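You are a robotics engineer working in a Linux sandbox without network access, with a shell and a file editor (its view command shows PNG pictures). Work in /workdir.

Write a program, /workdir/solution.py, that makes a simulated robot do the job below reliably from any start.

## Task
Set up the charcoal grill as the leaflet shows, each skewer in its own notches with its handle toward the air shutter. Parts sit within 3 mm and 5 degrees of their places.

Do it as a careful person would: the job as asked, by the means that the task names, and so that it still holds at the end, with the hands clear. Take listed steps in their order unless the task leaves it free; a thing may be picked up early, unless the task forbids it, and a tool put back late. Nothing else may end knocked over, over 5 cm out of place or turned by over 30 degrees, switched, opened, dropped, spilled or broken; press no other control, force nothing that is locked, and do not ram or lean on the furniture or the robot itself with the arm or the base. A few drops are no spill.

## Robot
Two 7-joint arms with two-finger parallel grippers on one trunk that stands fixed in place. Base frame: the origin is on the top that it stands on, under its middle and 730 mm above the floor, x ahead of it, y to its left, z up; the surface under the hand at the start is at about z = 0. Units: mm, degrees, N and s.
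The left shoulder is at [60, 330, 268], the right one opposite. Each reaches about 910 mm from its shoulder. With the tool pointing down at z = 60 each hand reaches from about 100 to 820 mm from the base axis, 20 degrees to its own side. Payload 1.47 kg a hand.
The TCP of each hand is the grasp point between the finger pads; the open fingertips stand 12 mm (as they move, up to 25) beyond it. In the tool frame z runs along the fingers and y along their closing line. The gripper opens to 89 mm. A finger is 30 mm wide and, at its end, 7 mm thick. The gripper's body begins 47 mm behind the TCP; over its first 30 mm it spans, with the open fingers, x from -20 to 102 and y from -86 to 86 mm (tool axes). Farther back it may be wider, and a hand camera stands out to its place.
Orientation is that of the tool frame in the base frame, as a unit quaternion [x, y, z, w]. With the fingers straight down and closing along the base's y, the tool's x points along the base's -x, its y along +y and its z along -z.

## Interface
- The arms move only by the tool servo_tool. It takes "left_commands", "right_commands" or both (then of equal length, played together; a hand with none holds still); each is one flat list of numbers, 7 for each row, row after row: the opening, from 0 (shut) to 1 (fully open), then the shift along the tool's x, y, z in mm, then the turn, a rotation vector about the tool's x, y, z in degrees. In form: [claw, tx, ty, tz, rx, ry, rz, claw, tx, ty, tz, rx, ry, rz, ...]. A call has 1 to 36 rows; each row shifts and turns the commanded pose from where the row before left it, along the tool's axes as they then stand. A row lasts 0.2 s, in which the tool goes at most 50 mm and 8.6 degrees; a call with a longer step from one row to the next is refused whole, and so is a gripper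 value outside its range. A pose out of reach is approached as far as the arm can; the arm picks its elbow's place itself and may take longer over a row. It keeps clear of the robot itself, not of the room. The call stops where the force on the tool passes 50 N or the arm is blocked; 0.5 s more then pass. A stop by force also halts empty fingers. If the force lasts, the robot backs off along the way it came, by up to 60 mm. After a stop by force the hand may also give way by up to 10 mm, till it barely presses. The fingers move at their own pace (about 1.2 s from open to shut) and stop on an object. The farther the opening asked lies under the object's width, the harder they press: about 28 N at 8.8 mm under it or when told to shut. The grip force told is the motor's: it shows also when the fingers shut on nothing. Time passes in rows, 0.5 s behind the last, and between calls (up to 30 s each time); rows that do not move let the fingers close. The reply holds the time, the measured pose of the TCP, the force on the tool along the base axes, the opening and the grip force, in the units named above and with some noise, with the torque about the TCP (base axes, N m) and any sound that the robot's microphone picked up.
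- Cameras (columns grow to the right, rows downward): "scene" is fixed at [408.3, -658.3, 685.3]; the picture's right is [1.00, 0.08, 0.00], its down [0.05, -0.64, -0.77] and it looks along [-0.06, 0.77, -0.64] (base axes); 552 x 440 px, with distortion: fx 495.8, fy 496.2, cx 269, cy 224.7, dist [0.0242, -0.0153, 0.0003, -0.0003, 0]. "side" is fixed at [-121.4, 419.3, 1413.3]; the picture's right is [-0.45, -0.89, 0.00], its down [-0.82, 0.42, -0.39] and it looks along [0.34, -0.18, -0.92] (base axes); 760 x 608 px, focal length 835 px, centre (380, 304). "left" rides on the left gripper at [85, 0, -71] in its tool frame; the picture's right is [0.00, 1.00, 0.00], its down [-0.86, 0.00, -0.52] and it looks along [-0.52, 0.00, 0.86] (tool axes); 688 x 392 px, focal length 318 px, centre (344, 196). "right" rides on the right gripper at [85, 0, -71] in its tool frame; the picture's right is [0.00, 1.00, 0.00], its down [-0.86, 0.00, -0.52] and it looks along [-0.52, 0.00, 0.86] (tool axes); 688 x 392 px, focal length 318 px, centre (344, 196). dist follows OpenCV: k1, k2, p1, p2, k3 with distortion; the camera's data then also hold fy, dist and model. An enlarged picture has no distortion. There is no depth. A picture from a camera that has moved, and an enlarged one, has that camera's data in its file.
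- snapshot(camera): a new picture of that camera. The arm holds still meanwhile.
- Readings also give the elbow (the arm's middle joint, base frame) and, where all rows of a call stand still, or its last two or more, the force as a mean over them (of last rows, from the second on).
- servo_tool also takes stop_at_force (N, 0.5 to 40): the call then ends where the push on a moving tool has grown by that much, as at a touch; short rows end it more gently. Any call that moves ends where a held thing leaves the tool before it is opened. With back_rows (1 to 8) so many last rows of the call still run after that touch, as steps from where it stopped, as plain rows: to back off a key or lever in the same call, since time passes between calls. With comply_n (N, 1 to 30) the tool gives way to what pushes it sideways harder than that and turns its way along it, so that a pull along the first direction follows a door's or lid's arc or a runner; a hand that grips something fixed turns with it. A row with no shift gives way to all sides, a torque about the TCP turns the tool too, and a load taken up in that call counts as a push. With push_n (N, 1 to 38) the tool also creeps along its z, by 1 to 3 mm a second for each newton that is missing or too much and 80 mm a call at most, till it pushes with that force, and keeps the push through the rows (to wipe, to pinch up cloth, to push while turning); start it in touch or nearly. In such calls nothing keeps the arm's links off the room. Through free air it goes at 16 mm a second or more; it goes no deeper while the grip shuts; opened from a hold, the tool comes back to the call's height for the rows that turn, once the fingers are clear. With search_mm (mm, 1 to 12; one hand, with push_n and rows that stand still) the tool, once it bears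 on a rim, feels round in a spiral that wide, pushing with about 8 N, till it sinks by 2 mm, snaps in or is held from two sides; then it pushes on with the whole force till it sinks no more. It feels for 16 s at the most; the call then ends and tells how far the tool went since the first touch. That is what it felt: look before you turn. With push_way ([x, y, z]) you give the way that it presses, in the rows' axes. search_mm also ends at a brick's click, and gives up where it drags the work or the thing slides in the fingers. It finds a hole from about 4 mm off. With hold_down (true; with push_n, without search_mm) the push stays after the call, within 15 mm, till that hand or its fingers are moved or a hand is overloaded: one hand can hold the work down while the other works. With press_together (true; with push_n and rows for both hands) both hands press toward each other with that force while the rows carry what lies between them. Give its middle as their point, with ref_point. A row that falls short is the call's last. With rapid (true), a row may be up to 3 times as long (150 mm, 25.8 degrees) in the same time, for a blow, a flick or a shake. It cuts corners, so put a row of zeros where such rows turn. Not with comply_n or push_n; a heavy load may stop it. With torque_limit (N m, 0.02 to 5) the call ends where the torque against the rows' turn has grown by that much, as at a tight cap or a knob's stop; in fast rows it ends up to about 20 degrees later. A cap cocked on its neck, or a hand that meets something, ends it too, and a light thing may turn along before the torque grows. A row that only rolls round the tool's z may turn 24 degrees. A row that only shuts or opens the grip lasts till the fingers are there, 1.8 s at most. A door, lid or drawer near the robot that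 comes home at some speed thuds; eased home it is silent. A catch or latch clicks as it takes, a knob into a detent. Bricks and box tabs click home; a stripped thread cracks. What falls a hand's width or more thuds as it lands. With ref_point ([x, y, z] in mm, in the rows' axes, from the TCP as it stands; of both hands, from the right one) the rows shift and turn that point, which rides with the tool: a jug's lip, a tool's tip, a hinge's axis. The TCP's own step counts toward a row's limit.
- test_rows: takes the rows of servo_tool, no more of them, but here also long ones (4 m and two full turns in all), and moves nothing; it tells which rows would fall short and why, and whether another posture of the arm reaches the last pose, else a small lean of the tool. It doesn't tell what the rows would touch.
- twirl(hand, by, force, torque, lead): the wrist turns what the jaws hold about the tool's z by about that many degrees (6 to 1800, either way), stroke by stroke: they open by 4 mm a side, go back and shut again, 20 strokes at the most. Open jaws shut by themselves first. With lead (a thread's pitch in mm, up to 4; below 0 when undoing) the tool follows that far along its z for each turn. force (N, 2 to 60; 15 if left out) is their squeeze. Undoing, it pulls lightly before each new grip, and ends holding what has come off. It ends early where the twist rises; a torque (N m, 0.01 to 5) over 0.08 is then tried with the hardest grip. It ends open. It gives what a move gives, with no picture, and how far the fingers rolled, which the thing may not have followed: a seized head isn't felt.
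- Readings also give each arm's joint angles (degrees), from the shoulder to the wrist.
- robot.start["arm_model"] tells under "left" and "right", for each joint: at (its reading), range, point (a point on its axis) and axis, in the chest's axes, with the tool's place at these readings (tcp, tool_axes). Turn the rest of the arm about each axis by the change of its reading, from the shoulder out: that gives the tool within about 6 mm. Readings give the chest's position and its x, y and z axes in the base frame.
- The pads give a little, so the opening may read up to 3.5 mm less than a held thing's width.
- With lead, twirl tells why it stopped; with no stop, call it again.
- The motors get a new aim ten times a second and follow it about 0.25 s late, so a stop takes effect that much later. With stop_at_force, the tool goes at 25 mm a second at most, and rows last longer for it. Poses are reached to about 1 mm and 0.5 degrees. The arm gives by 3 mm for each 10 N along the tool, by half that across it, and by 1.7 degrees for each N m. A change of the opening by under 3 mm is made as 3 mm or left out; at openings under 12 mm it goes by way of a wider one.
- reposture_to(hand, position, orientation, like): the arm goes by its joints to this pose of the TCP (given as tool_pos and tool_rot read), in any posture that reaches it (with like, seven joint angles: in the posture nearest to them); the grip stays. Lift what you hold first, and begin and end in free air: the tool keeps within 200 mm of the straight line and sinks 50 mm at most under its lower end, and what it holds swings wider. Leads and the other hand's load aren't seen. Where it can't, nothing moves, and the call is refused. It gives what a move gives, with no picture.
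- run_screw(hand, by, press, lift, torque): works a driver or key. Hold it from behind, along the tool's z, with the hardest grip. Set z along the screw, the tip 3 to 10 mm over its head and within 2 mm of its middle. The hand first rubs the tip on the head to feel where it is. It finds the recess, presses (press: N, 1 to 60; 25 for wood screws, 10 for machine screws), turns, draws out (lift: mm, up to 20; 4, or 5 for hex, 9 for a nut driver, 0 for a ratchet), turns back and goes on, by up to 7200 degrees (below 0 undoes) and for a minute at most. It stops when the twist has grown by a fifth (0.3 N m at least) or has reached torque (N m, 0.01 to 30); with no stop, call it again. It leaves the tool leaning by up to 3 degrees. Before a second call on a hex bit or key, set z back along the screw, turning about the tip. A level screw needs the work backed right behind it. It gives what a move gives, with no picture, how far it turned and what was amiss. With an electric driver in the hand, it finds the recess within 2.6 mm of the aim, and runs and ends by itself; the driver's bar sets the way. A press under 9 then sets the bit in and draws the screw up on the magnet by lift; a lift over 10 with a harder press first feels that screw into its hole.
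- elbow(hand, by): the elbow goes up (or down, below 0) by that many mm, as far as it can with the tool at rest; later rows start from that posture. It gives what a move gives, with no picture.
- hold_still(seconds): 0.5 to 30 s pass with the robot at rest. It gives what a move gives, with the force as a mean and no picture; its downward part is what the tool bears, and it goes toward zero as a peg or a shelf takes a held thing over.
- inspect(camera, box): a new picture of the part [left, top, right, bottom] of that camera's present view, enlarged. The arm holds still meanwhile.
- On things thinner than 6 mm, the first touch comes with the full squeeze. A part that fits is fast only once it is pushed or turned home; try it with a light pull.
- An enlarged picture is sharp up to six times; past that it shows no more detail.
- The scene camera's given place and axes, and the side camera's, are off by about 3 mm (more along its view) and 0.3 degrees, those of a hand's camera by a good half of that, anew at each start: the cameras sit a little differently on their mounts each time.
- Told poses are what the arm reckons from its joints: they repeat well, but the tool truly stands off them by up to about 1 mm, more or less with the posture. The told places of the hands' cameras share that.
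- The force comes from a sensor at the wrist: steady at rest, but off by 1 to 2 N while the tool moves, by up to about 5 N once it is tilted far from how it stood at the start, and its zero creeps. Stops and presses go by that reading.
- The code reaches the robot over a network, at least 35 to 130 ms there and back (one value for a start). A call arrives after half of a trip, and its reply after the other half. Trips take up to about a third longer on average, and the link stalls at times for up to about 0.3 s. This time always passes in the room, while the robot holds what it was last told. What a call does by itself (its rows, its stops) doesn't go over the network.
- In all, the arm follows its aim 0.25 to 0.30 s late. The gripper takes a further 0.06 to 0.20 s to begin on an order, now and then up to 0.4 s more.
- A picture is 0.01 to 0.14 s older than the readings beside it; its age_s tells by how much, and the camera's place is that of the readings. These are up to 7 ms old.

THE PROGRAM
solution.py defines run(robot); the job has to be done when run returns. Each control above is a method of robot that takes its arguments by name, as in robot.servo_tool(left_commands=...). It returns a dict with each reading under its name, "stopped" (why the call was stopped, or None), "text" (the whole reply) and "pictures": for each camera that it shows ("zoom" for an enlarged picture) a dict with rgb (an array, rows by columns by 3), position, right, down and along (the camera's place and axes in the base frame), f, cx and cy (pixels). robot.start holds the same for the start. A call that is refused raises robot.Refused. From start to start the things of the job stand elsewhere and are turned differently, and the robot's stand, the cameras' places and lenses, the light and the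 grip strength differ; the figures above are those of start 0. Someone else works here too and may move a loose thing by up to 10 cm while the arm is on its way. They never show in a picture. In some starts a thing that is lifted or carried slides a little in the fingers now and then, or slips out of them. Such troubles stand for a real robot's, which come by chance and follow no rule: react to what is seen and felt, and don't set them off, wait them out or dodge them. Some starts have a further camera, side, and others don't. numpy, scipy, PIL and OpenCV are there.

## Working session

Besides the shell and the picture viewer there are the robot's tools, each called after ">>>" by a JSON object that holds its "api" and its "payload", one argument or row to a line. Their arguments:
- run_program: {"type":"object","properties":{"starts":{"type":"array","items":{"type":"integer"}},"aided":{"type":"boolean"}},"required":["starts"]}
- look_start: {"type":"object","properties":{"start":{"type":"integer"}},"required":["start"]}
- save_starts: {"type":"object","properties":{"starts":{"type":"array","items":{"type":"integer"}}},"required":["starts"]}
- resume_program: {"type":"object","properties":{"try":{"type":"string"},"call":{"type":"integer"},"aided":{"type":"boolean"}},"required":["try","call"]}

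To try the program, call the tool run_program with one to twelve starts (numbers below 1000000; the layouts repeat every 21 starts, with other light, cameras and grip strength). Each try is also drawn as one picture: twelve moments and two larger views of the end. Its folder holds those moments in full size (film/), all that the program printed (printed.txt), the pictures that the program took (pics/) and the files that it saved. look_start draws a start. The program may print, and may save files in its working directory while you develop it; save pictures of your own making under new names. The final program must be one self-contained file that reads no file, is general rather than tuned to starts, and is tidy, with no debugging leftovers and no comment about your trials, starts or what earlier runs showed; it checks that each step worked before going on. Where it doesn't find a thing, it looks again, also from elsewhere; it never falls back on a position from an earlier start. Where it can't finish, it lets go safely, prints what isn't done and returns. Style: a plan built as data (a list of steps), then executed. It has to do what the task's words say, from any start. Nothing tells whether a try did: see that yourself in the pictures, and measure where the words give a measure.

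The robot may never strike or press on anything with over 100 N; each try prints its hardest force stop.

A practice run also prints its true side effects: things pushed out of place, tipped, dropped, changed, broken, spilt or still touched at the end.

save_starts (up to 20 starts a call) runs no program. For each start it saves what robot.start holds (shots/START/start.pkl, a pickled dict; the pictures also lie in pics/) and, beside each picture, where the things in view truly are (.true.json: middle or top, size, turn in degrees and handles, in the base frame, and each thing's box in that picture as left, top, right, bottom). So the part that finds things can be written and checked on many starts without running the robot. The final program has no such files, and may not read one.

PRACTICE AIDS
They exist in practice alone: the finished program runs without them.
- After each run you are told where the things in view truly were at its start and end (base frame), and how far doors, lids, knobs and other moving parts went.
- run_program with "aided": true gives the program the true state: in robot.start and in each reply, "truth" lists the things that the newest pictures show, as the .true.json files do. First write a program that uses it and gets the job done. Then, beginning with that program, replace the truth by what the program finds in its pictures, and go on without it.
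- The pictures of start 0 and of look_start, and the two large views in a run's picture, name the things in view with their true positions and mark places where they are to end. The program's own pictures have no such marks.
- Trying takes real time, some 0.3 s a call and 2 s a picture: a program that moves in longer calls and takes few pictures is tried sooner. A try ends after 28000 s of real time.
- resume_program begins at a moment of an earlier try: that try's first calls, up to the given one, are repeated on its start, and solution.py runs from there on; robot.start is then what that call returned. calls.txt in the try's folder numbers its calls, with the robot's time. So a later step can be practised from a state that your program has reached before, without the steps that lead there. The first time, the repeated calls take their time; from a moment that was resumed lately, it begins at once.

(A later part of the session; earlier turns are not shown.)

```bash
cd /workdir; python3 -c "
import pickle,json,glob
for i in range(21):
    s=pickle.load(open(f'shots/{i}/start.pkl','rb'))
    print('==',i,list(s['pictures']),s['left_tool_pos'],s['right_tool_pos'], s['chest position'], s['pictures']['scene']['position'], s['pictures']['side']['position'] if 'side' in s['pictures'] else None)
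    T={}
    for f in glob.glob(f'shots/{i}/pics/*.true.json'):
        for t in json.load(open(f))['things']:
            T[(t['name'],tuple(t['centre']))]=t
    for k in sorted(T):
        t=T[k]; print('  ',t['name'],t['centre'],t['size'],t['yaw'],t['tilt'],t['foot_top_z'], {a:b for a,b in t.items() if a not in ('name','centre','size','yaw','tilt','foot_top_z','box')} or '')
"; python3 -c "import sys; print(sys.path)"; python3 -c "import torch" ; python3 -c "import sklearn"; python3 -c "import matplotlib"; python3 -c "import numba"
```

```text
== 0 ['scene', 'right', 'left', 'side'] [365.3, 141.2, 348.6] [362.4, -148.3, 374.4] [-0.0, -0.0, 268.0] [ 408.3 -658.3  685.3] [-121.4  419.3 1413.3]
   air shutter [613.0, -119.0, 4.0] [64.0, 26.0, 92.0] -63.0 73 [-21.0, 30.0] 
   charcoal stick [467.0, -201.0, 13.0] [84.0, 26.0, 26.0] -40.0 0 [0.0, 26.0] 
   charcoal stick [559.0, 72.0, 13.0] [84.0, 26.0, 26.0] -92.0 0 [0.0, 26.0] 
   chicken skewer [147.0, -68.0, 16.0] [25.0, 172.0, 25.0] -98.0 7 [-7.0, 39.0] 
   clay table grill [278.0, 135.0, 62.0] [300.0, 172.0, 123.0] -97.0 0 [0.0, 123.0] 
   iron fire grate [267.0, 525.0, 16.0] [230.0, 95.0, 32.0] 117.0 0 [0.0, 32.0] 
   meatball skewer [458.0, 62.0, 13.0] [25.0, 172.0, 25.0] -35.0 0 [0.0, 25.0] 
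   notched rail [402.0, 452.0, 20.0] [250.0, 6.0, 24.0] -89.0 0 [8.0, 32.0] 
   notched rail [450.0, 453.0, 20.0] [250.0, 6.0, 24.0] -89.0 0 [8.0, 32.0] 
   pepper skewer [224.0, -196.0, 21.0] [25.0, 172.0, 25.0] 22.0 0 [9.0, 34.0] 
   shutter stand [445.0, -85.0, 20.0] [80.0, 70.0, 40.0] -90.0 0 [0.0, 40.0] 
   skewer plate [249.0, -155.0, 5.0] [210.0, 140.0, 9.0] -99.0 0 [0.0, 9.0] 
== 1 ['scene', 'right', 'left', 'side'] [341.5, 191.3, 353.3] [360.8, -152.2, 319.6] [-0.0, 0.1, 267.9] [ 564.3 -484.5  925.3] [ -127.  -1045.9   647.2]
   air shutter [544.0, 183.0, 4.0] [64.0, 26.0, 92.0] 26.0 73 [-21.0, 30.0] 
   charcoal stick [349.0, -217.0, 13.0] [84.0, 26.0, 26.0] -86.0 0 [0.0, 26.0] 
   charcoal stick [442.0, -72.0, 13.0] [84.0, 26.0, 26.0] 157.0 0 [0.0, 26.0] 
   chicken skewer [191.0, -92.0, 21.0] [25.0, 172.0, 25.0] -106.0 0 [9.0, 34.0] 
   clay table grill [324.0, 239.0, 62.0] [300.0, 172.0, 123.0] -97.0 0 [0.0, 123.0] 
   iron fire grate [82.0, 538.0, 16.0] [230.0, 95.0, 32.0] 112.0 0 [0.0, 32.0] 
   meatball skewer [205.0, 1.0, 21.0] [25.0, 172.0, 25.0] -116.0 0 [9.0, 34.0] 
   notched rail [342.0, 572.0, 20.0] [250.0, 6.0, 24.0] -97.0 0 [8.0, 32.0] 
   notched rail [390.0, 566.0, 20.0] [250.0, 6.0, 24.0] -97.0 0 [8.0, 32.0] 
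   pepper skewer [187.0, -230.0, 17.0] [25.0, 172.0, 25.0] 23.0 9 [-8.0, 41.0] 
   shutter stand [445.0, 15.0, 20.0] [80.0, 70.0, 40.0] -90.0 0 [0.0, 40.0] 
   skewer plate [204.0, -95.0, 5.0] [210.0, 140.0, 9.0] -106.0 0 [0.0, 9.0] 
== 2 ['scene', 'right', 'left', 'side'] [461.2, 404.4, 321.3] [497.3, -86.7, 317.0] [0.0, 0.0, 267.9] [  6.3 868.6 973.7] [ 401.  -772.5  416.8]
   air shutter [415.0, 130.0, 4.0] [64.0, 26.0, 92.0] -174.0 73 [-21.0, 30.0] 
   charcoal stick [414.0, -91.0, 13.0] [84.0, 26.0, 26.0] 72.0 0 [0.0, 26.0] 
   charcoal stick [509.0, 122.0, 13.0] [84.0, 26.0, 26.0] -62.0 0 [0.0, 26.0] 
   chicken skewer [181.0, -155.0, 21.0] [25.0, 172.0, 25.0] -118.0 0 [9.0, 34.0] 
   clay table grill [249.0, 237.0, 62.0] [300.0, 172.0, 123.0] -77.0 0 [0.0, 123.0] 
   iron fire grate [101.0, 587.0, 16.0] [230.0, 95.0, 32.0] -48.0 0 [0.0, 32.0] 
   leaflet [620.0, 526.0, 133.0] [420.0, 193.0, 265.0] -90.0 0 [0.0, 265.0] 
   meatball skewer [496.0, 217.0, 13.0] [25.0, 172.0, 25.0] 92.0 0 [0.0, 25.0] 
   notched rail [322.0, 566.0, 20.0] [250.0, 6.0, 24.0] -81.0 0 [8.0, 32.0] 
   notched rail [463.0, 460.0, 12.0] [250.0, 6.0, 24.0] -83.0 0 [0.0, 24.0] 
   pepper skewer [634.0, 15.0, 13.0] [25.0, 172.0, 25.0] 148.0 0 [0.0, 25.0] 
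   rail holder [346.0, 570.0, 9.0] [250.0, 90.0, 17.0] -81.0 0 [0.0, 17.0] 
   shutter stand [445.0, 15.0, 20.0] [80.0, 70.0, 40.0] -90.0 0 [0.0, 40.0] 
   skewer plate [261.0, -76.0, 5.0] [210.0, 140.0, 9.0] -98.0 0 [0.0, 9.0] 
== 3 ['scene', 'right', 'left', 'side'] [423.5, 186.4, 272.7] [370.0, -127.9, 320.3] [-0.1, 0.1, 268.0] [ 48.9 900.5 917.5] [ 604.5 -736.   424.1]
   air shutter [401.0, -239.0, 4.0] [64.0, 26.0, 92.0] 66.0 73 [-21.0, 30.0] 
   charcoal stick [490.0, -126.0, 13.0] [84.0, 26.0, 26.0] -94.0 0 [0.0, 26.0] 
   charcoal stick [645.0, -76.0, 13.0] [84.0, 26.0, 26.0] -100.0 0 [0.0, 26.0] 
   chicken skewer [462.0, 265.0, 13.0] [25.0, 172.0, 25.0] -3.0 0 [0.0, 25.0] 
   clay table grill [291.0, 243.0, 62.0] [300.0, 172.0, 123.0] -94.0 0 [0.0, 123.0] 
   iron fire grate [117.0, 562.0, 16.0] [230.0, 95.0, 32.0] -146.0 0 [0.0, 32.0] 
   leaflet [632.0, 394.0, 133.0] [420.0, 193.0, 265.0] -84.0 0 [0.0, 265.0] 
   meatball skewer [572.0, 8.0, 13.0] [25.0, 172.0, 25.0] -8.0 0 [0.0, 25.0] 
   notched rail [303.0, 610.0, 20.0] [250.0, 6.0, 24.0] -93.0 0 [8.0, 32.0] 
   notched rail [450.0, 591.0, 12.0] [250.0, 6.0, 24.0] 72.0 0 [0.0, 24.0] 
   pepper skewer [141.0, 53.0, 13.0] [25.0, 172.0, 25.0] 161.0 0 [0.0, 25.0] 
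   shutter stand [445.0, 15.0, 20.0] [80.0, 70.0, 40.0] -90.0 0 [0.0, 40.0] 
   skewer plate [295.0, -60.0, 5.0] [210.0, 140.0, 9.0] -90.0 0 [0.0, 9.0] 
== 4 ['scene', 'right', 'left', 'side'] [307.3, 242.8, 380.7] [318.6, -35.8, 376.1] [-0.2, -0.0, 268.1] [582.2 917.8 946.7] [-1318.6 -2033.1   934.7]
   air shutter [611.0, 153.0, 4.0] [64.0, 26.0, 92.0] -55.0 73 [-21.0, 30.0] 
   charcoal stick [417.0, -267.0, 13.0] [84.0, 26.0, 26.0] -172.0 0 [0.0, 26.0] 
   charcoal stick [544.0, 5.0, 13.0] [84.0, 26.0, 26.0] 168.0 0 [0.0, 26.0] 
   chicken skewer [296.0, -222.0, 13.0] [25.0, 172.0, 25.0] 92.0 135 [-5.0, 30.0] 
   clay table grill [298.0, 271.0, 62.0] [300.0, 172.0, 123.0] -161.0 0 [0.0, 123.0] 
   iron fire grate [138.0, 595.0, 16.0] [230.0, 95.0, 32.0] 99.0 0 [0.0, 32.0] 
   meatball skewer [208.0, -28.0, 21.0] [25.0, 172.0, 25.0] -78.0 0 [9.0, 34.0] 
   notched rail [380.0, 582.0, 20.0] [250.0, 6.0, 24.0] -83.0 0 [8.0, 32.0] 
   notched rail [428.0, 588.0, 20.0] [250.0, 6.0, 24.0] -83.0 0 [8.0, 32.0] 
   pepper skewer [302.0, 102.0, 13.0] [25.0, 172.0, 25.0] 97.0 0 [0.0, 25.0] 
   shutter stand [445.0, 15.0, 20.0] [80.0, 70.0, 40.0] -90.0 0 [0.0, 40.0] 
   skewer plate [237.0, -91.0, 5.0] [210.0, 140.0, 9.0] -78.0 0 [0.0, 9.0] 
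== 5 ['scene', 'right', 'left', 'side'] [413.9, 308.4, 324.1] [442.6, -135.5, 277.1] [-0.0, -0.1, 267.9] [ 670.8 -448.9  823.2] [-139.2  207.2 1457.2]
   air shutter [522.0, 180.0, 4.0] [64.0, 26.0, 92.0] 4.0 73 [-21.0, 30.0] 
   charcoal stick [551.0, -89.0, 13.0] [84.0, 26.0, 26.0] -81.0 0 [0.0, 26.0] 
   charcoal stick [588.0, 64.0, 13.0] [84.0, 26.0, 26.0] -20.0 0 [0.0, 26.0] 
   chicken skewer [356.0, -127.0, 13.0] [25.0, 172.0, 25.0] -173.0 0 [0.0, 25.0] 
   clay table grill [296.0, 256.0, 62.0] [300.0, 172.0, 123.0] -91.0 0 [0.0, 123.0] 
   iron fire grate [159.0, 588.0, 16.0] [230.0, 95.0, 32.0] 100.0 0 [0.0, 32.0] 
   leaflet [623.0, 528.0, 133.0] [420.0, 193.0, 265.0] -82.0 0 [0.0, 265.0] 
   meatball skewer [173.0, 11.0, 24.0] [25.0, 172.0, 25.0] 119.0 12 [-6.0, 53.0] 
   notched rail [257.0, 643.0, 12.0] [250.0, 6.0, 24.0] -84.0 0 [0.0, 24.0] 
   notched rail [438.0, 279.0, 12.0] [250.0, 6.0, 24.0] 92.0 0 [0.0, 24.0] 
   pepper skewer [250.0, -177.0, 22.0] [25.0, 172.0, 25.0] -142.0 11 [-5.0, 48.0] 
   rail holder [375.0, 550.0, 9.0] [250.0, 90.0, 17.0] -90.0 0 [0.0, 17.0] 
   shutter stand [445.0, 15.0, 20.0] [80.0, 70.0, 40.0] -90.0 0 [0.0, 40.0] 
   skewer plate [237.0, -72.0, 5.0] [210.0, 140.0, 9.0] -88.0 0 [0.0, 9.0] 
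== 6 ['scene', 'right', 'left', 'side'] [339.9, 194.1, 340.6] [364.7, -142.4, 347.4] [-0.1, 0.0, 268.0] [ 593.3 -481.4  868.4] [-254.5  364.7 1481.2]
   air shutter [255.0, -235.0, 4.0] [64.0, 26.0, 92.0] 141.0 73 [-21.0, 30.0] 
   charcoal stick [403.0, 148.0, 13.0] [84.0, 26.0, 26.0] -114.0 0 [0.0, 26.0] 
   charcoal stick [502.0, -126.0, 13.0] [84.0, 26.0, 26.0] 148.0 0 [0.0, 26.0] 
   chicken skewer [397.0, -187.0, 13.0] [25.0, 172.0, 25.0] 6.0 0 [0.0, 25.0] 
   clay table grill [257.0, 248.0, 62.0] [300.0, 172.0, 123.0] -92.0 0 [0.0, 123.0] 
   iron fire grate [106.0, 595.0, 16.0] [230.0, 95.0, 32.0] -22.0 0 [0.0, 32.0] 
   meatball skewer [187.0, 65.0, 13.0] [25.0, 172.0, 25.0] -103.0 135 [-5.0, 30.0] 
   notched rail [464.0, 644.0, 12.0] [250.0, 6.0, 24.0] 83.0 0 [0.0, 24.0] 
   notched rail [481.0, 357.0, 12.0] [250.0, 6.0, 24.0] 80.0 0 [0.0, 24.0] 
   pepper skewer [165.0, -80.0, 20.0] [25.0, 172.0, 25.0] 100.0 7 [-4.0, 43.0] 
   shutter stand [445.0, 15.0, 20.0] [80.0, 70.0, 40.0] -90.0 0 [0.0, 40.0] 
   skewer plate [249.0, -80.0, 5.0] [210.0, 140.0, 9.0] -95.0 0 [0.0, 9.0] 
== 7 ['scene', 'right', 'left', 'side'] [369.9, 127.6, 337.8] [373.8, -116.7, 328.6] [-0.0, 0.1, 268.2] [  -2.4  301.7 1119.7] [ 201.3 -706.2  508.9]
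   air shutter [502.0, 17.0, 4.0] [64.0, 26.0, 92.0] -158.0 73 [-21.0, 30.0] 
   charcoal stick [449.0, -132.0, 13.0] [84.0, 26.0, 26.0] 28.0 0 [0.0, 26.0] 
   charcoal stick [490.0, -54.0, 13.0] [84.0, 26.0, 26.0] -164.0 0 [0.0, 26.0] 
   chicken skewer [229.0, -85.0, 21.0] [25.0, 172.0, 25.0] -79.0 0 [9.0, 34.0] 
   clay table grill [244.0, 192.0, 62.0] [300.0, 172.0, 123.0] -99.0 0 [0.0, 123.0] 
   iron fire grate [146.0, 518.0, 16.0] [230.0, 95.0, 32.0] 63.0 0 [0.0, 32.0] 
   meatball skewer [465.0, 162.0, 13.0] [25.0, 172.0, 25.0] -74.0 0 [0.0, 25.0] 
   notched rail [334.0, 515.0, 20.0] [250.0, 6.0, 24.0] -81.0 0 [8.0, 32.0] 
   notched rail [382.0, 522.0, 20.0] [250.0, 6.0, 24.0] -81.0 0 [8.0, 32.0] 
   pepper skewer [191.0, -219.0, 21.0] [25.0, 172.0, 25.0] 91.0 0 [9.0, 34.0] 
   shutter stand [395.0, -35.0, 20.0] [80.0, 70.0, 40.0] -90.0 0 [0.0, 40.0] 
   skewer plate [232.0, -158.0, 5.0] [210.0, 140.0, 9.0] -93.0 0 [0.0, 9.0] 
== 8 ['scene', 'right', 'left', 'side'] [357.3, 160.8, 342.2] [345.2, -184.8, 369.9] [-0.1, 0.1, 268.1] [-100.4   26.   789.9] [ 597.4 -744.6  530.4]
   air shutter [570.0, 71.0, 4.0] [64.0, 26.0, 92.0] 172.0 73 [-21.0, 30.0] 
   charcoal stick [484.0, -160.0, 13.0] [84.0, 26.0, 26.0] -7.0 0 [0.0, 26.0] 
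   charcoal stick [557.0, -124.0, 13.0] [84.0, 26.0, 26.0] -90.0 0 [0.0, 26.0] 
   chicken skewer [258.0, -115.0, 21.0] [25.0, 172.0, 25.0] -88.0 0 [9.0, 34.0] 
   clay table grill [268.0, 190.0, 62.0] [300.0, 172.0, 123.0] -89.0 0 [0.0, 123.0] 
   iron fire grate [207.0, 576.0, 16.0] [230.0, 95.0, 32.0] 37.0 0 [0.0, 32.0] 
   leaflet [634.0, 400.0, 133.0] [420.0, 193.0, 265.0] -84.0 0 [0.0, 265.0] 
   meatball skewer [241.0, -24.0, 21.0] [25.0, 172.0, 25.0] -87.0 0 [9.0, 34.0] 
   notched rail [395.0, 521.0, 20.0] [250.0, 6.0, 24.0] -81.0 0 [8.0, 32.0] 
   notched rail [442.0, 529.0, 20.0] [250.0, 6.0, 24.0] -81.0 0 [8.0, 32.0] 
   pepper skewer [544.0, -258.0, 13.0] [25.0, 172.0, 25.0] -92.0 0 [0.0, 25.0] 
   shutter stand [445.0, -35.0, 20.0] [80.0, 70.0, 40.0] -90.0 0 [0.0, 40.0] 
   skewer plate [259.0, -90.0, 5.0] [210.0, 140.0, 9.0] -87.0 0 [0.0, 9.0] 
== 9 ['scene', 'right', 'left', 'side'] [366.8, 137.7, 343.1] [437.9, -150.3, 292.3] [-0.0, 0.2, 268.0] [591.1 728.9 989.2] [-1082.  -1428.3  1089.7]
   air shutter [145.0, 26.0, 4.0] [64.0, 26.0, 92.0] 44.0 73 [-21.0, 30.0] 
   charcoal stick [430.0, -325.0, 13.0] [84.0, 26.0, 26.0] -56.0 0 [0.0, 26.0] 
   charcoal stick [460.0, 45.0, 13.0] [84.0, 26.0, 26.0] 29.0 0 [0.0, 26.0] 
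   chicken skewer [288.0, -273.0, 21.0] [25.0, 172.0, 25.0] -139.0 0 [9.0, 34.0] 
   clay table grill [281.0, 180.0, 62.0] [300.0, 172.0, 123.0] -1.0 0 [0.0, 123.0] 
   iron fire grate [210.0, 492.0, 16.0] [230.0, 95.0, 32.0] 92.0 0 [0.0, 32.0] 
   leaflet [583.0, 304.0, 133.0] [420.0, 193.0, 265.0] -91.0 0 [0.0, 265.0] 
   meatball skewer [208.0, -134.0, 21.0] [25.0, 172.0, 25.0] -73.0 0 [9.0, 34.0] 
   notched rail [115.0, 541.0, 12.0] [250.0, 6.0, 24.0] -90.0 0 [0.0, 24.0] 
   notched rail [339.0, 423.0, 20.0] [250.0, 6.0, 24.0] -79.0 0 [8.0, 32.0] 
   pepper skewer [587.0, -39.0, 13.0] [25.0, 172.0, 25.0] 78.0 0 [0.0, 25.0] 
   rail holder [363.0, 428.0, 9.0] [250.0, 90.0, 17.0] -79.0 0 [0.0, 17.0] 
   shutter stand [395.0, -85.0, 20.0] [80.0, 70.0, 40.0] -90.0 0 [0.0, 40.0] 
   skewer plate [241.0, -194.0, 5.0] [210.0, 140.0, 9.0] -73.0 0 [0.0, 9.0] 
== 10 ['scene', 'right', 'left', 'side'] [353.9, 167.5, 347.8] [369.9, -127.6, 305.0] [-0.1, -0.1, 268.1] [ 540.9 1005.9  771.5] [-382.5  910.1  400.5]
   air shutter [577.0, -33.0, 4.0] [64.0, 26.0, 92.0] 154.0 73 [-21.0, 30.0] 
   charcoal stick [452.0, -209.0, 13.0] [84.0, 26.0, 26.0] 84.0 0 [0.0, 26.0] 
   charcoal stick [561.0, -111.0, 13.0] [84.0, 26.0, 26.0] -171.0 0 [0.0, 26.0] 
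   chicken skewer [555.0, 229.0, 13.0] [25.0, 172.0, 25.0] 137.0 0 [0.0, 25.0] 
   clay table grill [251.0, 241.0, 62.0] [300.0, 172.0, 123.0] -107.0 0 [0.0, 123.0] 
   iron fire grate [191.0, 522.0, 16.0] [230.0, 95.0, 32.0] 167.0 0 [0.0, 32.0] 
   meatball skewer [288.0, -267.0, 13.0] [25.0, 172.0, 25.0] -142.0 0 [0.0, 25.0] 
   notched rail [351.0, 550.0, 20.0] [250.0, 6.0, 24.0] -90.0 0 [8.0, 32.0] 
   notched rail [457.0, 527.0, 12.0] [250.0, 6.0, 24.0] -87.0 0 [0.0, 24.0] 
   pepper skewer [177.0, -109.0, 17.0] [25.0, 172.0, 25.0] -116.0 10 [-9.0, 43.0] 
   shutter stand [445.0, 15.0, 20.0] [80.0, 70.0, 40.0] -90.0 0 [0.0, 40.0] 
   skewer plate [271.0, -57.0, 5.0] [210.0, 140.0, 9.0] -88.0 0 [0.0, 9.0] 
== 11 ['scene', 'right', 'left', 'side'] [394.4, 241.9, 286.4] [373.4, -117.6, 367.3] [0.0, -0.2, 267.9] [-297.4  779.  1268.9] [  438.4 -1032.2   572.2]
   air shutter [518.0, 135.0, 4.0] [64.0, 26.0, 92.0] 132.0 73 [-21.0, 30.0] 
   charcoal stick [405.0, -109.0, 13.0] [84.0, 26.0, 26.0] 71.0 0 [0.0, 26.0] 
   charcoal stick [484.0, -155.0, 13.0] [84.0, 26.0, 26.0] -100.0 0 [0.0, 26.0] 
   chicken skewer [262.0, -53.0, 21.0] [25.0, 172.0, 25.0] -89.0 0 [9.0, 34.0] 
   clay table grill [276.0, 236.0, 62.0] [300.0, 172.0, 123.0] 92.0 0 [0.0, 123.0] 
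   iron fire grate [121.0, 567.0, 16.0] [230.0, 95.0, 32.0] 102.0 0 [0.0, 32.0] 
   leaflet [609.0, 502.0, 133.0] [420.0, 193.0, 265.0] -84.0 0 [0.0, 265.0] 
   meatball skewer [260.0, 14.0, 21.0] [25.0, 172.0, 25.0] -89.0 0 [9.0, 34.0] 
   notched rail [251.0, 569.0, 12.0] [250.0, 6.0, 24.0] 83.0 0 [0.0, 24.0] 
   notched rail [456.0, 472.0, 12.0] [250.0, 6.0, 24.0] 87.0 0 [0.0, 24.0] 
   pepper skewer [226.0, -187.0, 13.0] [25.0, 172.0, 25.0] 90.0 135 [-5.0, 30.0] 
   rail holder [375.0, 550.0, 9.0] [250.0, 90.0, 17.0] -90.0 0 [0.0, 17.0] 
   shutter stand [445.0, 15.0, 20.0] [80.0, 70.0, 40.0] -90.0 0 [0.0, 40.0] 
   skewer plate [276.0, -53.0, 5.0] [210.0, 140.0, 9.0] -89.0 0 [0.0, 9.0] 
== 12 ['scene', 'right', 'left', 'side'] [384.9, 71.6, 322.6] [381.2, -262.5, 293.1] [0.0, 0.1, 268.1] [ -79.3 -498.9  822.2] [ 618.3 -720.9  591.9]
   air shutter [398.0, 24.0, 4.0] [64.0, 26.0, 92.0] 85.0 73 [-21.0, 30.0] 
   charcoal stick [418.0, -277.0, 13.0] [84.0, 26.0, 26.0] -116.0 0 [0.0, 26.0] 
   charcoal stick [644.0, -204.0, 13.0] [84.0, 26.0, 26.0] 147.0 0 [0.0, 26.0] 
   chicken skewer [216.0, -174.0, 21.0] [25.0, 172.0, 25.0] -76.0 0 [9.0, 34.0] 
   clay table grill [253.0, 187.0, 62.0] [300.0, 172.0, 123.0] 178.0 0 [0.0, 123.0] 
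   iron fire grate [238.0, 508.0, 16.0] [230.0, 95.0, 32.0] 79.0 0 [0.0, 32.0] 
   leaflet [620.0, 276.0, 133.0] [420.0, 193.0, 265.0] -94.0 0 [0.0, 265.0] 
   meatball skewer [150.0, -92.0, 21.0] [25.0, 172.0, 25.0] -105.0 0 [9.0, 34.0] 
   notched rail [399.0, 450.0, 20.0] [250.0, 6.0, 24.0] -90.0 0 [8.0, 32.0] 
   notched rail [453.0, 380.0, 12.0] [250.0, 6.0, 24.0] -96.0 0 [0.0, 24.0] 
   pepper skewer [229.0, -258.0, 21.0] [25.0, 172.0, 25.0] 72.0 0 [9.0, 34.0] 
   shutter stand [406.0, -65.0, 20.0] [80.0, 70.0, 40.0] -67.0 0 [0.0, 40.0] 
   skewer plate [230.0, -171.0, 5.0] [210.0, 140.0, 9.0] -76.0 0 [0.0, 9.0] 
== 13 ['scene', 'right', 'left', 'side'] [405.1, 222.9, 309.9] [379.9, -95.2, 295.0] [-0.0, 0.2, 268.1] [208.9 980.  843.4] [-294.2  955.3  439. ]
   air shutter [460.0, -122.0, 4.0] [64.0, 26.0, 92.0] -66.0 73 [-21.0, 30.0] 
   charcoal stick [440.0, 193.0, 13.0] [84.0, 26.0, 26.0] -96.0 0 [0.0, 26.0] 
   charcoal stick [643.0, 97.0, 13.0] [84.0, 26.0, 26.0] -172.0 0 [0.0, 26.0] 
   chicken skewer [196.0, -123.0, 21.0] [25.0, 172.0, 25.0] -18.0 0 [9.0, 34.0] 
   clay table grill [263.0, 246.0, 62.0] [300.0, 172.0, 123.0] -84.0 0 [0.0, 123.0] 
   iron fire grate [229.0, 600.0, 16.0] [230.0, 95.0, 32.0] -86.0 0 [0.0, 32.0] 
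   leaflet [633.0, 482.0, 133.0] [420.0, 193.0, 265.0] -92.0 0 [0.0, 265.0] 
   meatball skewer [149.0, 12.0, 21.0] [25.0, 172.0, 25.0] 111.0 0 [9.0, 34.0] 
   notched rail [414.0, 536.0, 20.0] [250.0, 6.0, 24.0] -87.0 0 [8.0, 32.0] 
   notched rail [461.0, 539.0, 20.0] [250.0, 6.0, 24.0] -87.0 0 [8.0, 32.0] 
   pepper skewer [305.0, -242.0, 13.0] [25.0, 172.0, 25.0] -21.0 0 [0.0, 25.0] 
   rail holder [437.0, 537.0, 9.0] [250.0, 90.0, 17.0] -87.0 0 [0.0, 17.0] 
   shutter stand [445.0, 15.0, 20.0] [80.0, 70.0, 40.0] -90.0 0 [0.0, 40.0] 
   skewer plate [216.0, -65.0, 5.0] [210.0, 140.0, 9.0] -74.0 0 [0.0, 9.0] 
== 14 ['scene', 'right', 'left', 'side'] [350.3, 303.0, 362.6] [378.4, -102.1, 354.8] [0.0, 0.1, 268.0] [458.7 956.4 854. ] [  11.6 -639.2  529. ]
   air shutter [447.0, 216.0, 4.0] [64.0, 26.0, 92.0] 73.0 73 [-21.0, 30.0] 
   charcoal stick [544.0, -112.0, 13.0] [84.0, 26.0, 26.0] 99.0 0 [0.0, 26.0] 
   charcoal stick [584.0, 136.0, 13.0] [84.0, 26.0, 26.0] 168.0 0 [0.0, 26.0] 
   chicken skewer [176.0, 53.0, 13.0] [25.0, 172.0, 25.0] 94.0 0 [0.0, 25.0] 
   clay table grill [274.0, 257.0, 62.0] [300.0, 172.0, 123.0] -90.0 0 [0.0, 123.0] 
   iron fire grate [247.0, 591.0, 16.0] [230.0, 95.0, 32.0] 71.0 0 [0.0, 32.0] 
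   leaflet [626.0, 519.0, 133.0] [420.0, 193.0, 265.0] -84.0 0 [0.0, 265.0] 
   meatball skewer [164.0, -62.0, 19.0] [25.0, 172.0, 25.0] 132.0 8 [-3.0, 41.0] 
   notched rail [396.0, 551.0, 20.0] [250.0, 6.0, 24.0] -86.0 0 [8.0, 32.0] 
   notched rail [444.0, 554.0, 20.0] [250.0, 6.0, 24.0] -86.0 0 [8.0, 32.0] 
   pepper skewer [414.0, -162.0, 13.0] [25.0, 172.0, 25.0] 169.0 0 [0.0, 25.0] 
   rail holder [420.0, 552.0, 9.0] [250.0, 90.0, 17.0] -86.0 0 [0.0, 17.0] 
   shutter stand [445.0, 15.0, 20.0] [80.0, 70.0, 40.0] -90.0 0 [0.0, 40.0] 
   skewer plate [255.0, -92.0, 5.0] [210.0, 140.0, 9.0] -89.0 0 [0.0, 9.0] 
== 15 ['scene', 'right', 'left', 'side'] [401.2, 230.9, 301.4] [362.1, -148.3, 373.5] [0.0, 0.1, 268.0] [ -1.6 915.4 663.8] [ 475.4 -780.8  547.6]
   air shutter [622.0, 47.0, 4.0] [64.0, 26.0, 92.0] 136.0 73 [-21.0, 30.0] 
   charcoal stick [412.0, -206.0, 13.0] [84.0, 26.0, 26.0] -86.0 0 [0.0, 26.0] 
   charcoal stick [624.0, -196.0, 13.0] [84.0, 26.0, 26.0] 43.0 0 [0.0, 26.0] 
   chicken skewer [204.0, -108.0, 21.0] [25.0, 172.0, 25.0] 38.0 0 [9.0, 34.0] 
   clay table grill [325.0, 191.0, 62.0] [300.0, 172.0, 123.0] 173.0 0 [0.0, 123.0] 
   iron fire grate [219.0, 480.0, 16.0] [230.0, 95.0, 32.0] 93.0 0 [0.0, 32.0] 
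   leaflet [626.0, 392.0, 133.0] [420.0, 193.0, 265.0] -90.0 0 [0.0, 265.0] 
   meatball skewer [262.0, -309.0, 13.0] [25.0, 172.0, 25.0] 82.0 0 [0.0, 25.0] 
   notched rail [394.0, 443.0, 20.0] [250.0, 6.0, 24.0] -94.0 0 [8.0, 32.0] 
   notched rail [457.0, 476.0, 12.0] [250.0, 6.0, 24.0] -92.0 0 [0.0, 24.0] 
   pepper skewer [261.0, 32.0, 13.0] [25.0, 172.0, 25.0] 72.0 0 [0.0, 25.0] 
   rail holder [370.0, 444.0, 9.0] [250.0, 90.0, 17.0] -94.0 0 [0.0, 17.0] 
   shutter stand [445.0, -85.0, 20.0] [80.0, 70.0, 40.0] -90.0 0 [0.0, 40.0] 
   skewer plate [246.0, -147.0, 5.0] [210.0, 140.0, 9.0] -100.0 0 [0.0, 9.0] 
== 16 ['scene', 'right', 'left', 'side'] [385.0, -74.5, 319.8] [68.4, -730.4, 304.0] [0.0, -0.0, 268.1] [-104.5  -25.7  786.3] [  431.  -1204.9   576.2]
   air shutter [523.0, -198.0, 4.0] [64.0, 26.0, 92.0] -53.0 73 [-21.0, 30.0] 
   charcoal stick [499.0, -523.0, 13.0] [84.0, 26.0, 26.0] 139.0 0 [0.0, 26.0] 
   charcoal stick [628.0, -302.0, 13.0] [84.0, 26.0, 26.0] -98.0 0 [0.0, 26.0] 
   chicken skewer [150.0, -447.0, 13.0] [25.0, 172.0, 25.0] -97.0 0 [0.0, 25.0] 
   clay table grill [291.0, -177.0, 62.0] [300.0, 172.0, 123.0] -95.0 0 [0.0, 123.0] 
   iron fire grate [153.0, 145.0, 16.0] [230.0, 95.0, 32.0] -15.0 0 [0.0, 32.0] 
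   leaflet [635.0, 84.0, 133.0] [420.0, 193.0, 265.0] -92.0 0 [0.0, 265.0] 
   meatball skewer [273.0, -370.0, 21.0] [25.0, 172.0, 25.0] 90.0 0 [9.0, 34.0] 
   notched rail [131.0, -160.0, 12.0] [250.0, 6.0, 24.0] -84.0 0 [0.0, 24.0] 
   notched rail [468.0, 27.0, 12.0] [250.0, 6.0, 24.0] 88.0 0 [0.0, 24.0] 
   pepper skewer [256.0, -586.0, 19.0] [25.0, 172.0, 25.0] -136.0 8 [-3.0, 41.0] 
   rail holder [375.0, 150.0, 9.0] [250.0, 90.0, 17.0] -90.0 0 [0.0, 17.0] 
   shutter stand [445.0, -385.0, 20.0] [80.0, 70.0, 40.0] -90.0 0 [0.0, 40.0] 
== 17 ['scene', 'right', 'left', 'side'] [401.6, 229.9, 318.9] [432.7, -165.8, 277.1] [0.1, 0.1, 268.0] [401.5 904.2 960.7] [ -62.4 -450.5  960.7]
   air shutter [452.0, 221.0, 4.0] [64.0, 26.0, 92.0] -124.0 73 [-21.0, 30.0] 
   charcoal stick [422.0, 58.0, 13.0] [84.0, 26.0, 26.0] -93.0 0 [0.0, 26.0] 
   charcoal stick [527.0, 1.0, 13.0] [84.0, 26.0, 26.0] 168.0 0 [0.0, 26.0] 
   chicken skewer [258.0, -186.0, 21.0] [25.0, 172.0, 25.0] -66.0 0 [9.0, 34.0] 
   clay table grill [247.0, 142.0, 62.0] [300.0, 172.0, 123.0] -77.0 0 [0.0, 123.0] 
   iron fire grate [205.0, 469.0, 16.0] [230.0, 95.0, 32.0] 88.0 0 [0.0, 32.0] 
   leaflet [611.0, 455.0, 133.0] [420.0, 193.0, 265.0] -91.0 0 [0.0, 265.0] 
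   meatball skewer [272.0, -107.0, 21.0] [25.0, 172.0, 25.0] -79.0 0 [9.0, 34.0] 
   notched rail [383.0, 494.0, 20.0] [250.0, 6.0, 24.0] -92.0 0 [8.0, 32.0] 
   notched rail [470.0, 550.0, 12.0] [250.0, 6.0, 24.0] -95.0 0 [0.0, 24.0] 
   pepper skewer [522.0, -289.0, 13.0] [25.0, 172.0, 25.0] 98.0 0 [0.0, 25.0] 
   rail holder [359.0, 494.0, 9.0] [250.0, 90.0, 17.0] -92.0 0 [0.0, 17.0] 
   shutter stand [445.0, -85.0, 20.0] [80.0, 70.0, 40.0] -90.0 0 [0.0, 40.0] 
   skewer plate [299.0, -170.0, 5.0] [210.0, 140.0, 9.0] -79.0 0 [0.0, 9.0] 
== 18 ['scene', 'right', 'left', 'side'] [407.4, 219.9, 323.7] [527.0, -85.9, 357.1] [0.0, -0.3, 268.1] [ 211.8 1005.3  819.1] [ -45.1  124.  1184.9]
   air shutter [315.0, 0.0, 13.0] [64.0, 26.0, 92.0] 134.0 73 [-12.0, 39.0] 
   charcoal stick [420.0, -106.0, 13.0] [84.0, 26.0, 26.0] -16.0 0 [0.0, 26.0] 
   charcoal stick [512.0, 161.0, 13.0] [84.0, 26.0, 26.0] 149.0 0 [0.0, 26.0] 
   chicken skewer [479.0, -244.0, 13.0] [25.0, 172.0, 25.0] 37.0 0 [0.0, 25.0] 
   clay table grill [257.0, 177.0, 62.0] [300.0, 172.0, 123.0] 178.0 0 [0.0, 123.0] 
   iron fire grate [156.0, 553.0, 16.0] [230.0, 95.0, 32.0] 49.0 0 [0.0, 32.0] 
   leaflet [628.0, 456.0, 133.0] [420.0, 193.0, 265.0] -92.0 0 [0.0, 265.0] 
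   meatball skewer [229.0, -207.0, 13.0] [25.0, 172.0, 25.0] -89.0 0 [0.0, 25.0] 
   notched rail [362.0, 491.0, 20.0] [250.0, 6.0, 24.0] -92.0 0 [8.0, 32.0] 
   notched rail [452.0, 495.0, 12.0] [250.0, 6.0, 24.0] -91.0 0 [0.0, 24.0] 
   pepper skewer [214.0, -77.0, 21.0] [25.0, 172.0, 25.0] -156.0 0 [9.0, 34.0] 
   rail holder [338.0, 492.0, 9.0] [250.0, 90.0, 17.0] -92.0 0 [0.0, 17.0] 
   shutter stand [445.0, 15.0, 20.0] [80.0, 70.0, 40.0] -90.0 0 [0.0, 40.0] 
   skewer plate [276.0, -64.0, 5.0] [210.0, 140.0, 9.0] -91.0 0 [0.0, 9.0] 
== 19 ['scene', 'right', 'left', 'side'] [378.5, 100.5, 351.7] [409.2, -216.2, 275.5] [-0.0, 0.1, 268.0] [-123.6 -372.7  970.5] [ 195.3 -757.5  617.1]
   air shutter [548.0, -44.0, 4.0] [64.0, 26.0, 92.0] -180.0 73 [-21.0, 30.0] 
   charcoal stick [406.0, -101.0, 13.0] [84.0, 26.0, 26.0] -88.0 0 [0.0, 26.0] 
   charcoal stick [537.0, -152.0, 13.0] [84.0, 26.0, 26.0] 17.0 0 [0.0, 26.0] 
   chicken skewer [151.0, -69.0, 21.0] [25.0, 172.0, 25.0] -82.0 0 [9.0, 34.0] 
   clay table grill [331.0, 199.0, 62.0] [300.0, 172.0, 123.0] -5.0 0 [0.0, 123.0] 
   iron fire grate [164.0, 621.0, 16.0] [230.0, 95.0, 32.0] 42.0 0 [0.0, 32.0] 
   meatball skewer [229.0, 37.0, 21.0] [25.0, 172.0, 25.0] 97.0 0 [9.0, 34.0] 
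   notched rail [373.0, 553.0, 20.0] [250.0, 6.0, 24.0] -89.0 0 [8.0, 32.0] 
   notched rail [424.0, 561.0, 12.0] [250.0, 6.0, 24.0] -86.0 0 [0.0, 24.0] 
   pepper skewer [328.0, -231.0, 13.0] [25.0, 172.0, 25.0] 155.0 0 [0.0, 25.0] 
   shutter stand [479.0, 1.0, 20.0] [80.0, 70.0, 40.0] -88.0 0 [0.0, 40.0] 
   skewer plate [219.0, -54.0, 5.0] [210.0, 140.0, 9.0] -89.0 0 [0.0, 9.0] 
== 20 ['scene', 'right', 'left', 'side'] [385.9, 67.1, 361.6] [347.0, -181.2, 336.0] [-0.0, 0.1, 268.1] [517.3 861.4 850.6] [ -55.  -183.7 1141.4]
   air shutter [165.0, 203.0, 4.0] [64.0, 26.0, 92.0] 168.0 73 [-21.0, 30.0] 
   charcoal stick [443.0, -340.0, 13.0] [84.0, 26.0, 26.0] -78.0 0 [0.0, 26.0] 
   charcoal stick [458.0, -195.0, 13.0] [84.0, 26.0, 26.0] -98.0 0 [0.0, 26.0] 
   chicken skewer [200.0, -164.0, 21.0] [25.0, 172.0, 25.0] -102.0 0 [9.0, 34.0] 
   clay table grill [340.0, 152.0, 62.0] [300.0, 172.0, 123.0] 89.0 0 [0.0, 123.0] 
   iron fire grate [193.0, 498.0, 16.0] [230.0, 95.0, 32.0] 98.0 0 [0.0, 32.0] 
   meatball skewer [544.0, -142.0, 13.0] [25.0, 172.0, 25.0] -173.0 0 [0.0, 25.0] 
   notched rail [333.0, 448.0, 20.0] [250.0, 6.0, 24.0] -88.0 0 [8.0, 32.0] 
   notched rail [381.0, 450.0, 20.0] [250.0, 6.0, 24.0] -88.0 0 [8.0, 32.0] 
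   pepper skewer [197.0, -320.0, 13.0] [25.0, 172.0, 25.0] 28.0 90 [0.0, 25.0] 
   shutter stand [445.0, -85.0, 20.0] [80.0, 70.0, 40.0] -90.0 0 [0.0, 40.0] 
   skewer plate [265.0, -199.0, 5.0] [210.0, 140.0, 9.0] -118.0 0 [0.0, 9.0] 
  File "<string>", line 1, in <module>
    import torch
ModuleNotFoundError: No module named 'torch'
Traceback (most recent call last):
  File "<string>", line 1, in <module>
    import sklearn
ModuleNotFoundError: No module named 'sklearn'
Traceback (most recent call last):
  File "<string>", line 1, in <module>
    import matplotlib
ModuleNotFoundError: No module named 'matplotlib'
Traceback (most recent call last):
  File "<string>", line 1, in <module>
    import numba
ModuleNotFoundError: No module named 'numba'
```

```bash
cd /workdir; mkdir -p v; python3 -c "
import pickle,numpy as np,cv2
for g in range(4):
    ims=[]
    for i in range(g*6,g*6+6):
        s=pickle.load(open(f'shots/{i}/start.pkl','rb'))
        im=s['pictures']['scene']['rgb'][:,:,::-1].copy()
        cv2.putText(im,str(i),(5,25),0,0.9,(0,0,255),2)
        ims.append(im)
    cv2.imwrite(f'v/scene{g}.png',np.vstack([np.hstack(ims[:3]),np.hstack(ims[3:])]))
"
```

```text
(no output)
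```

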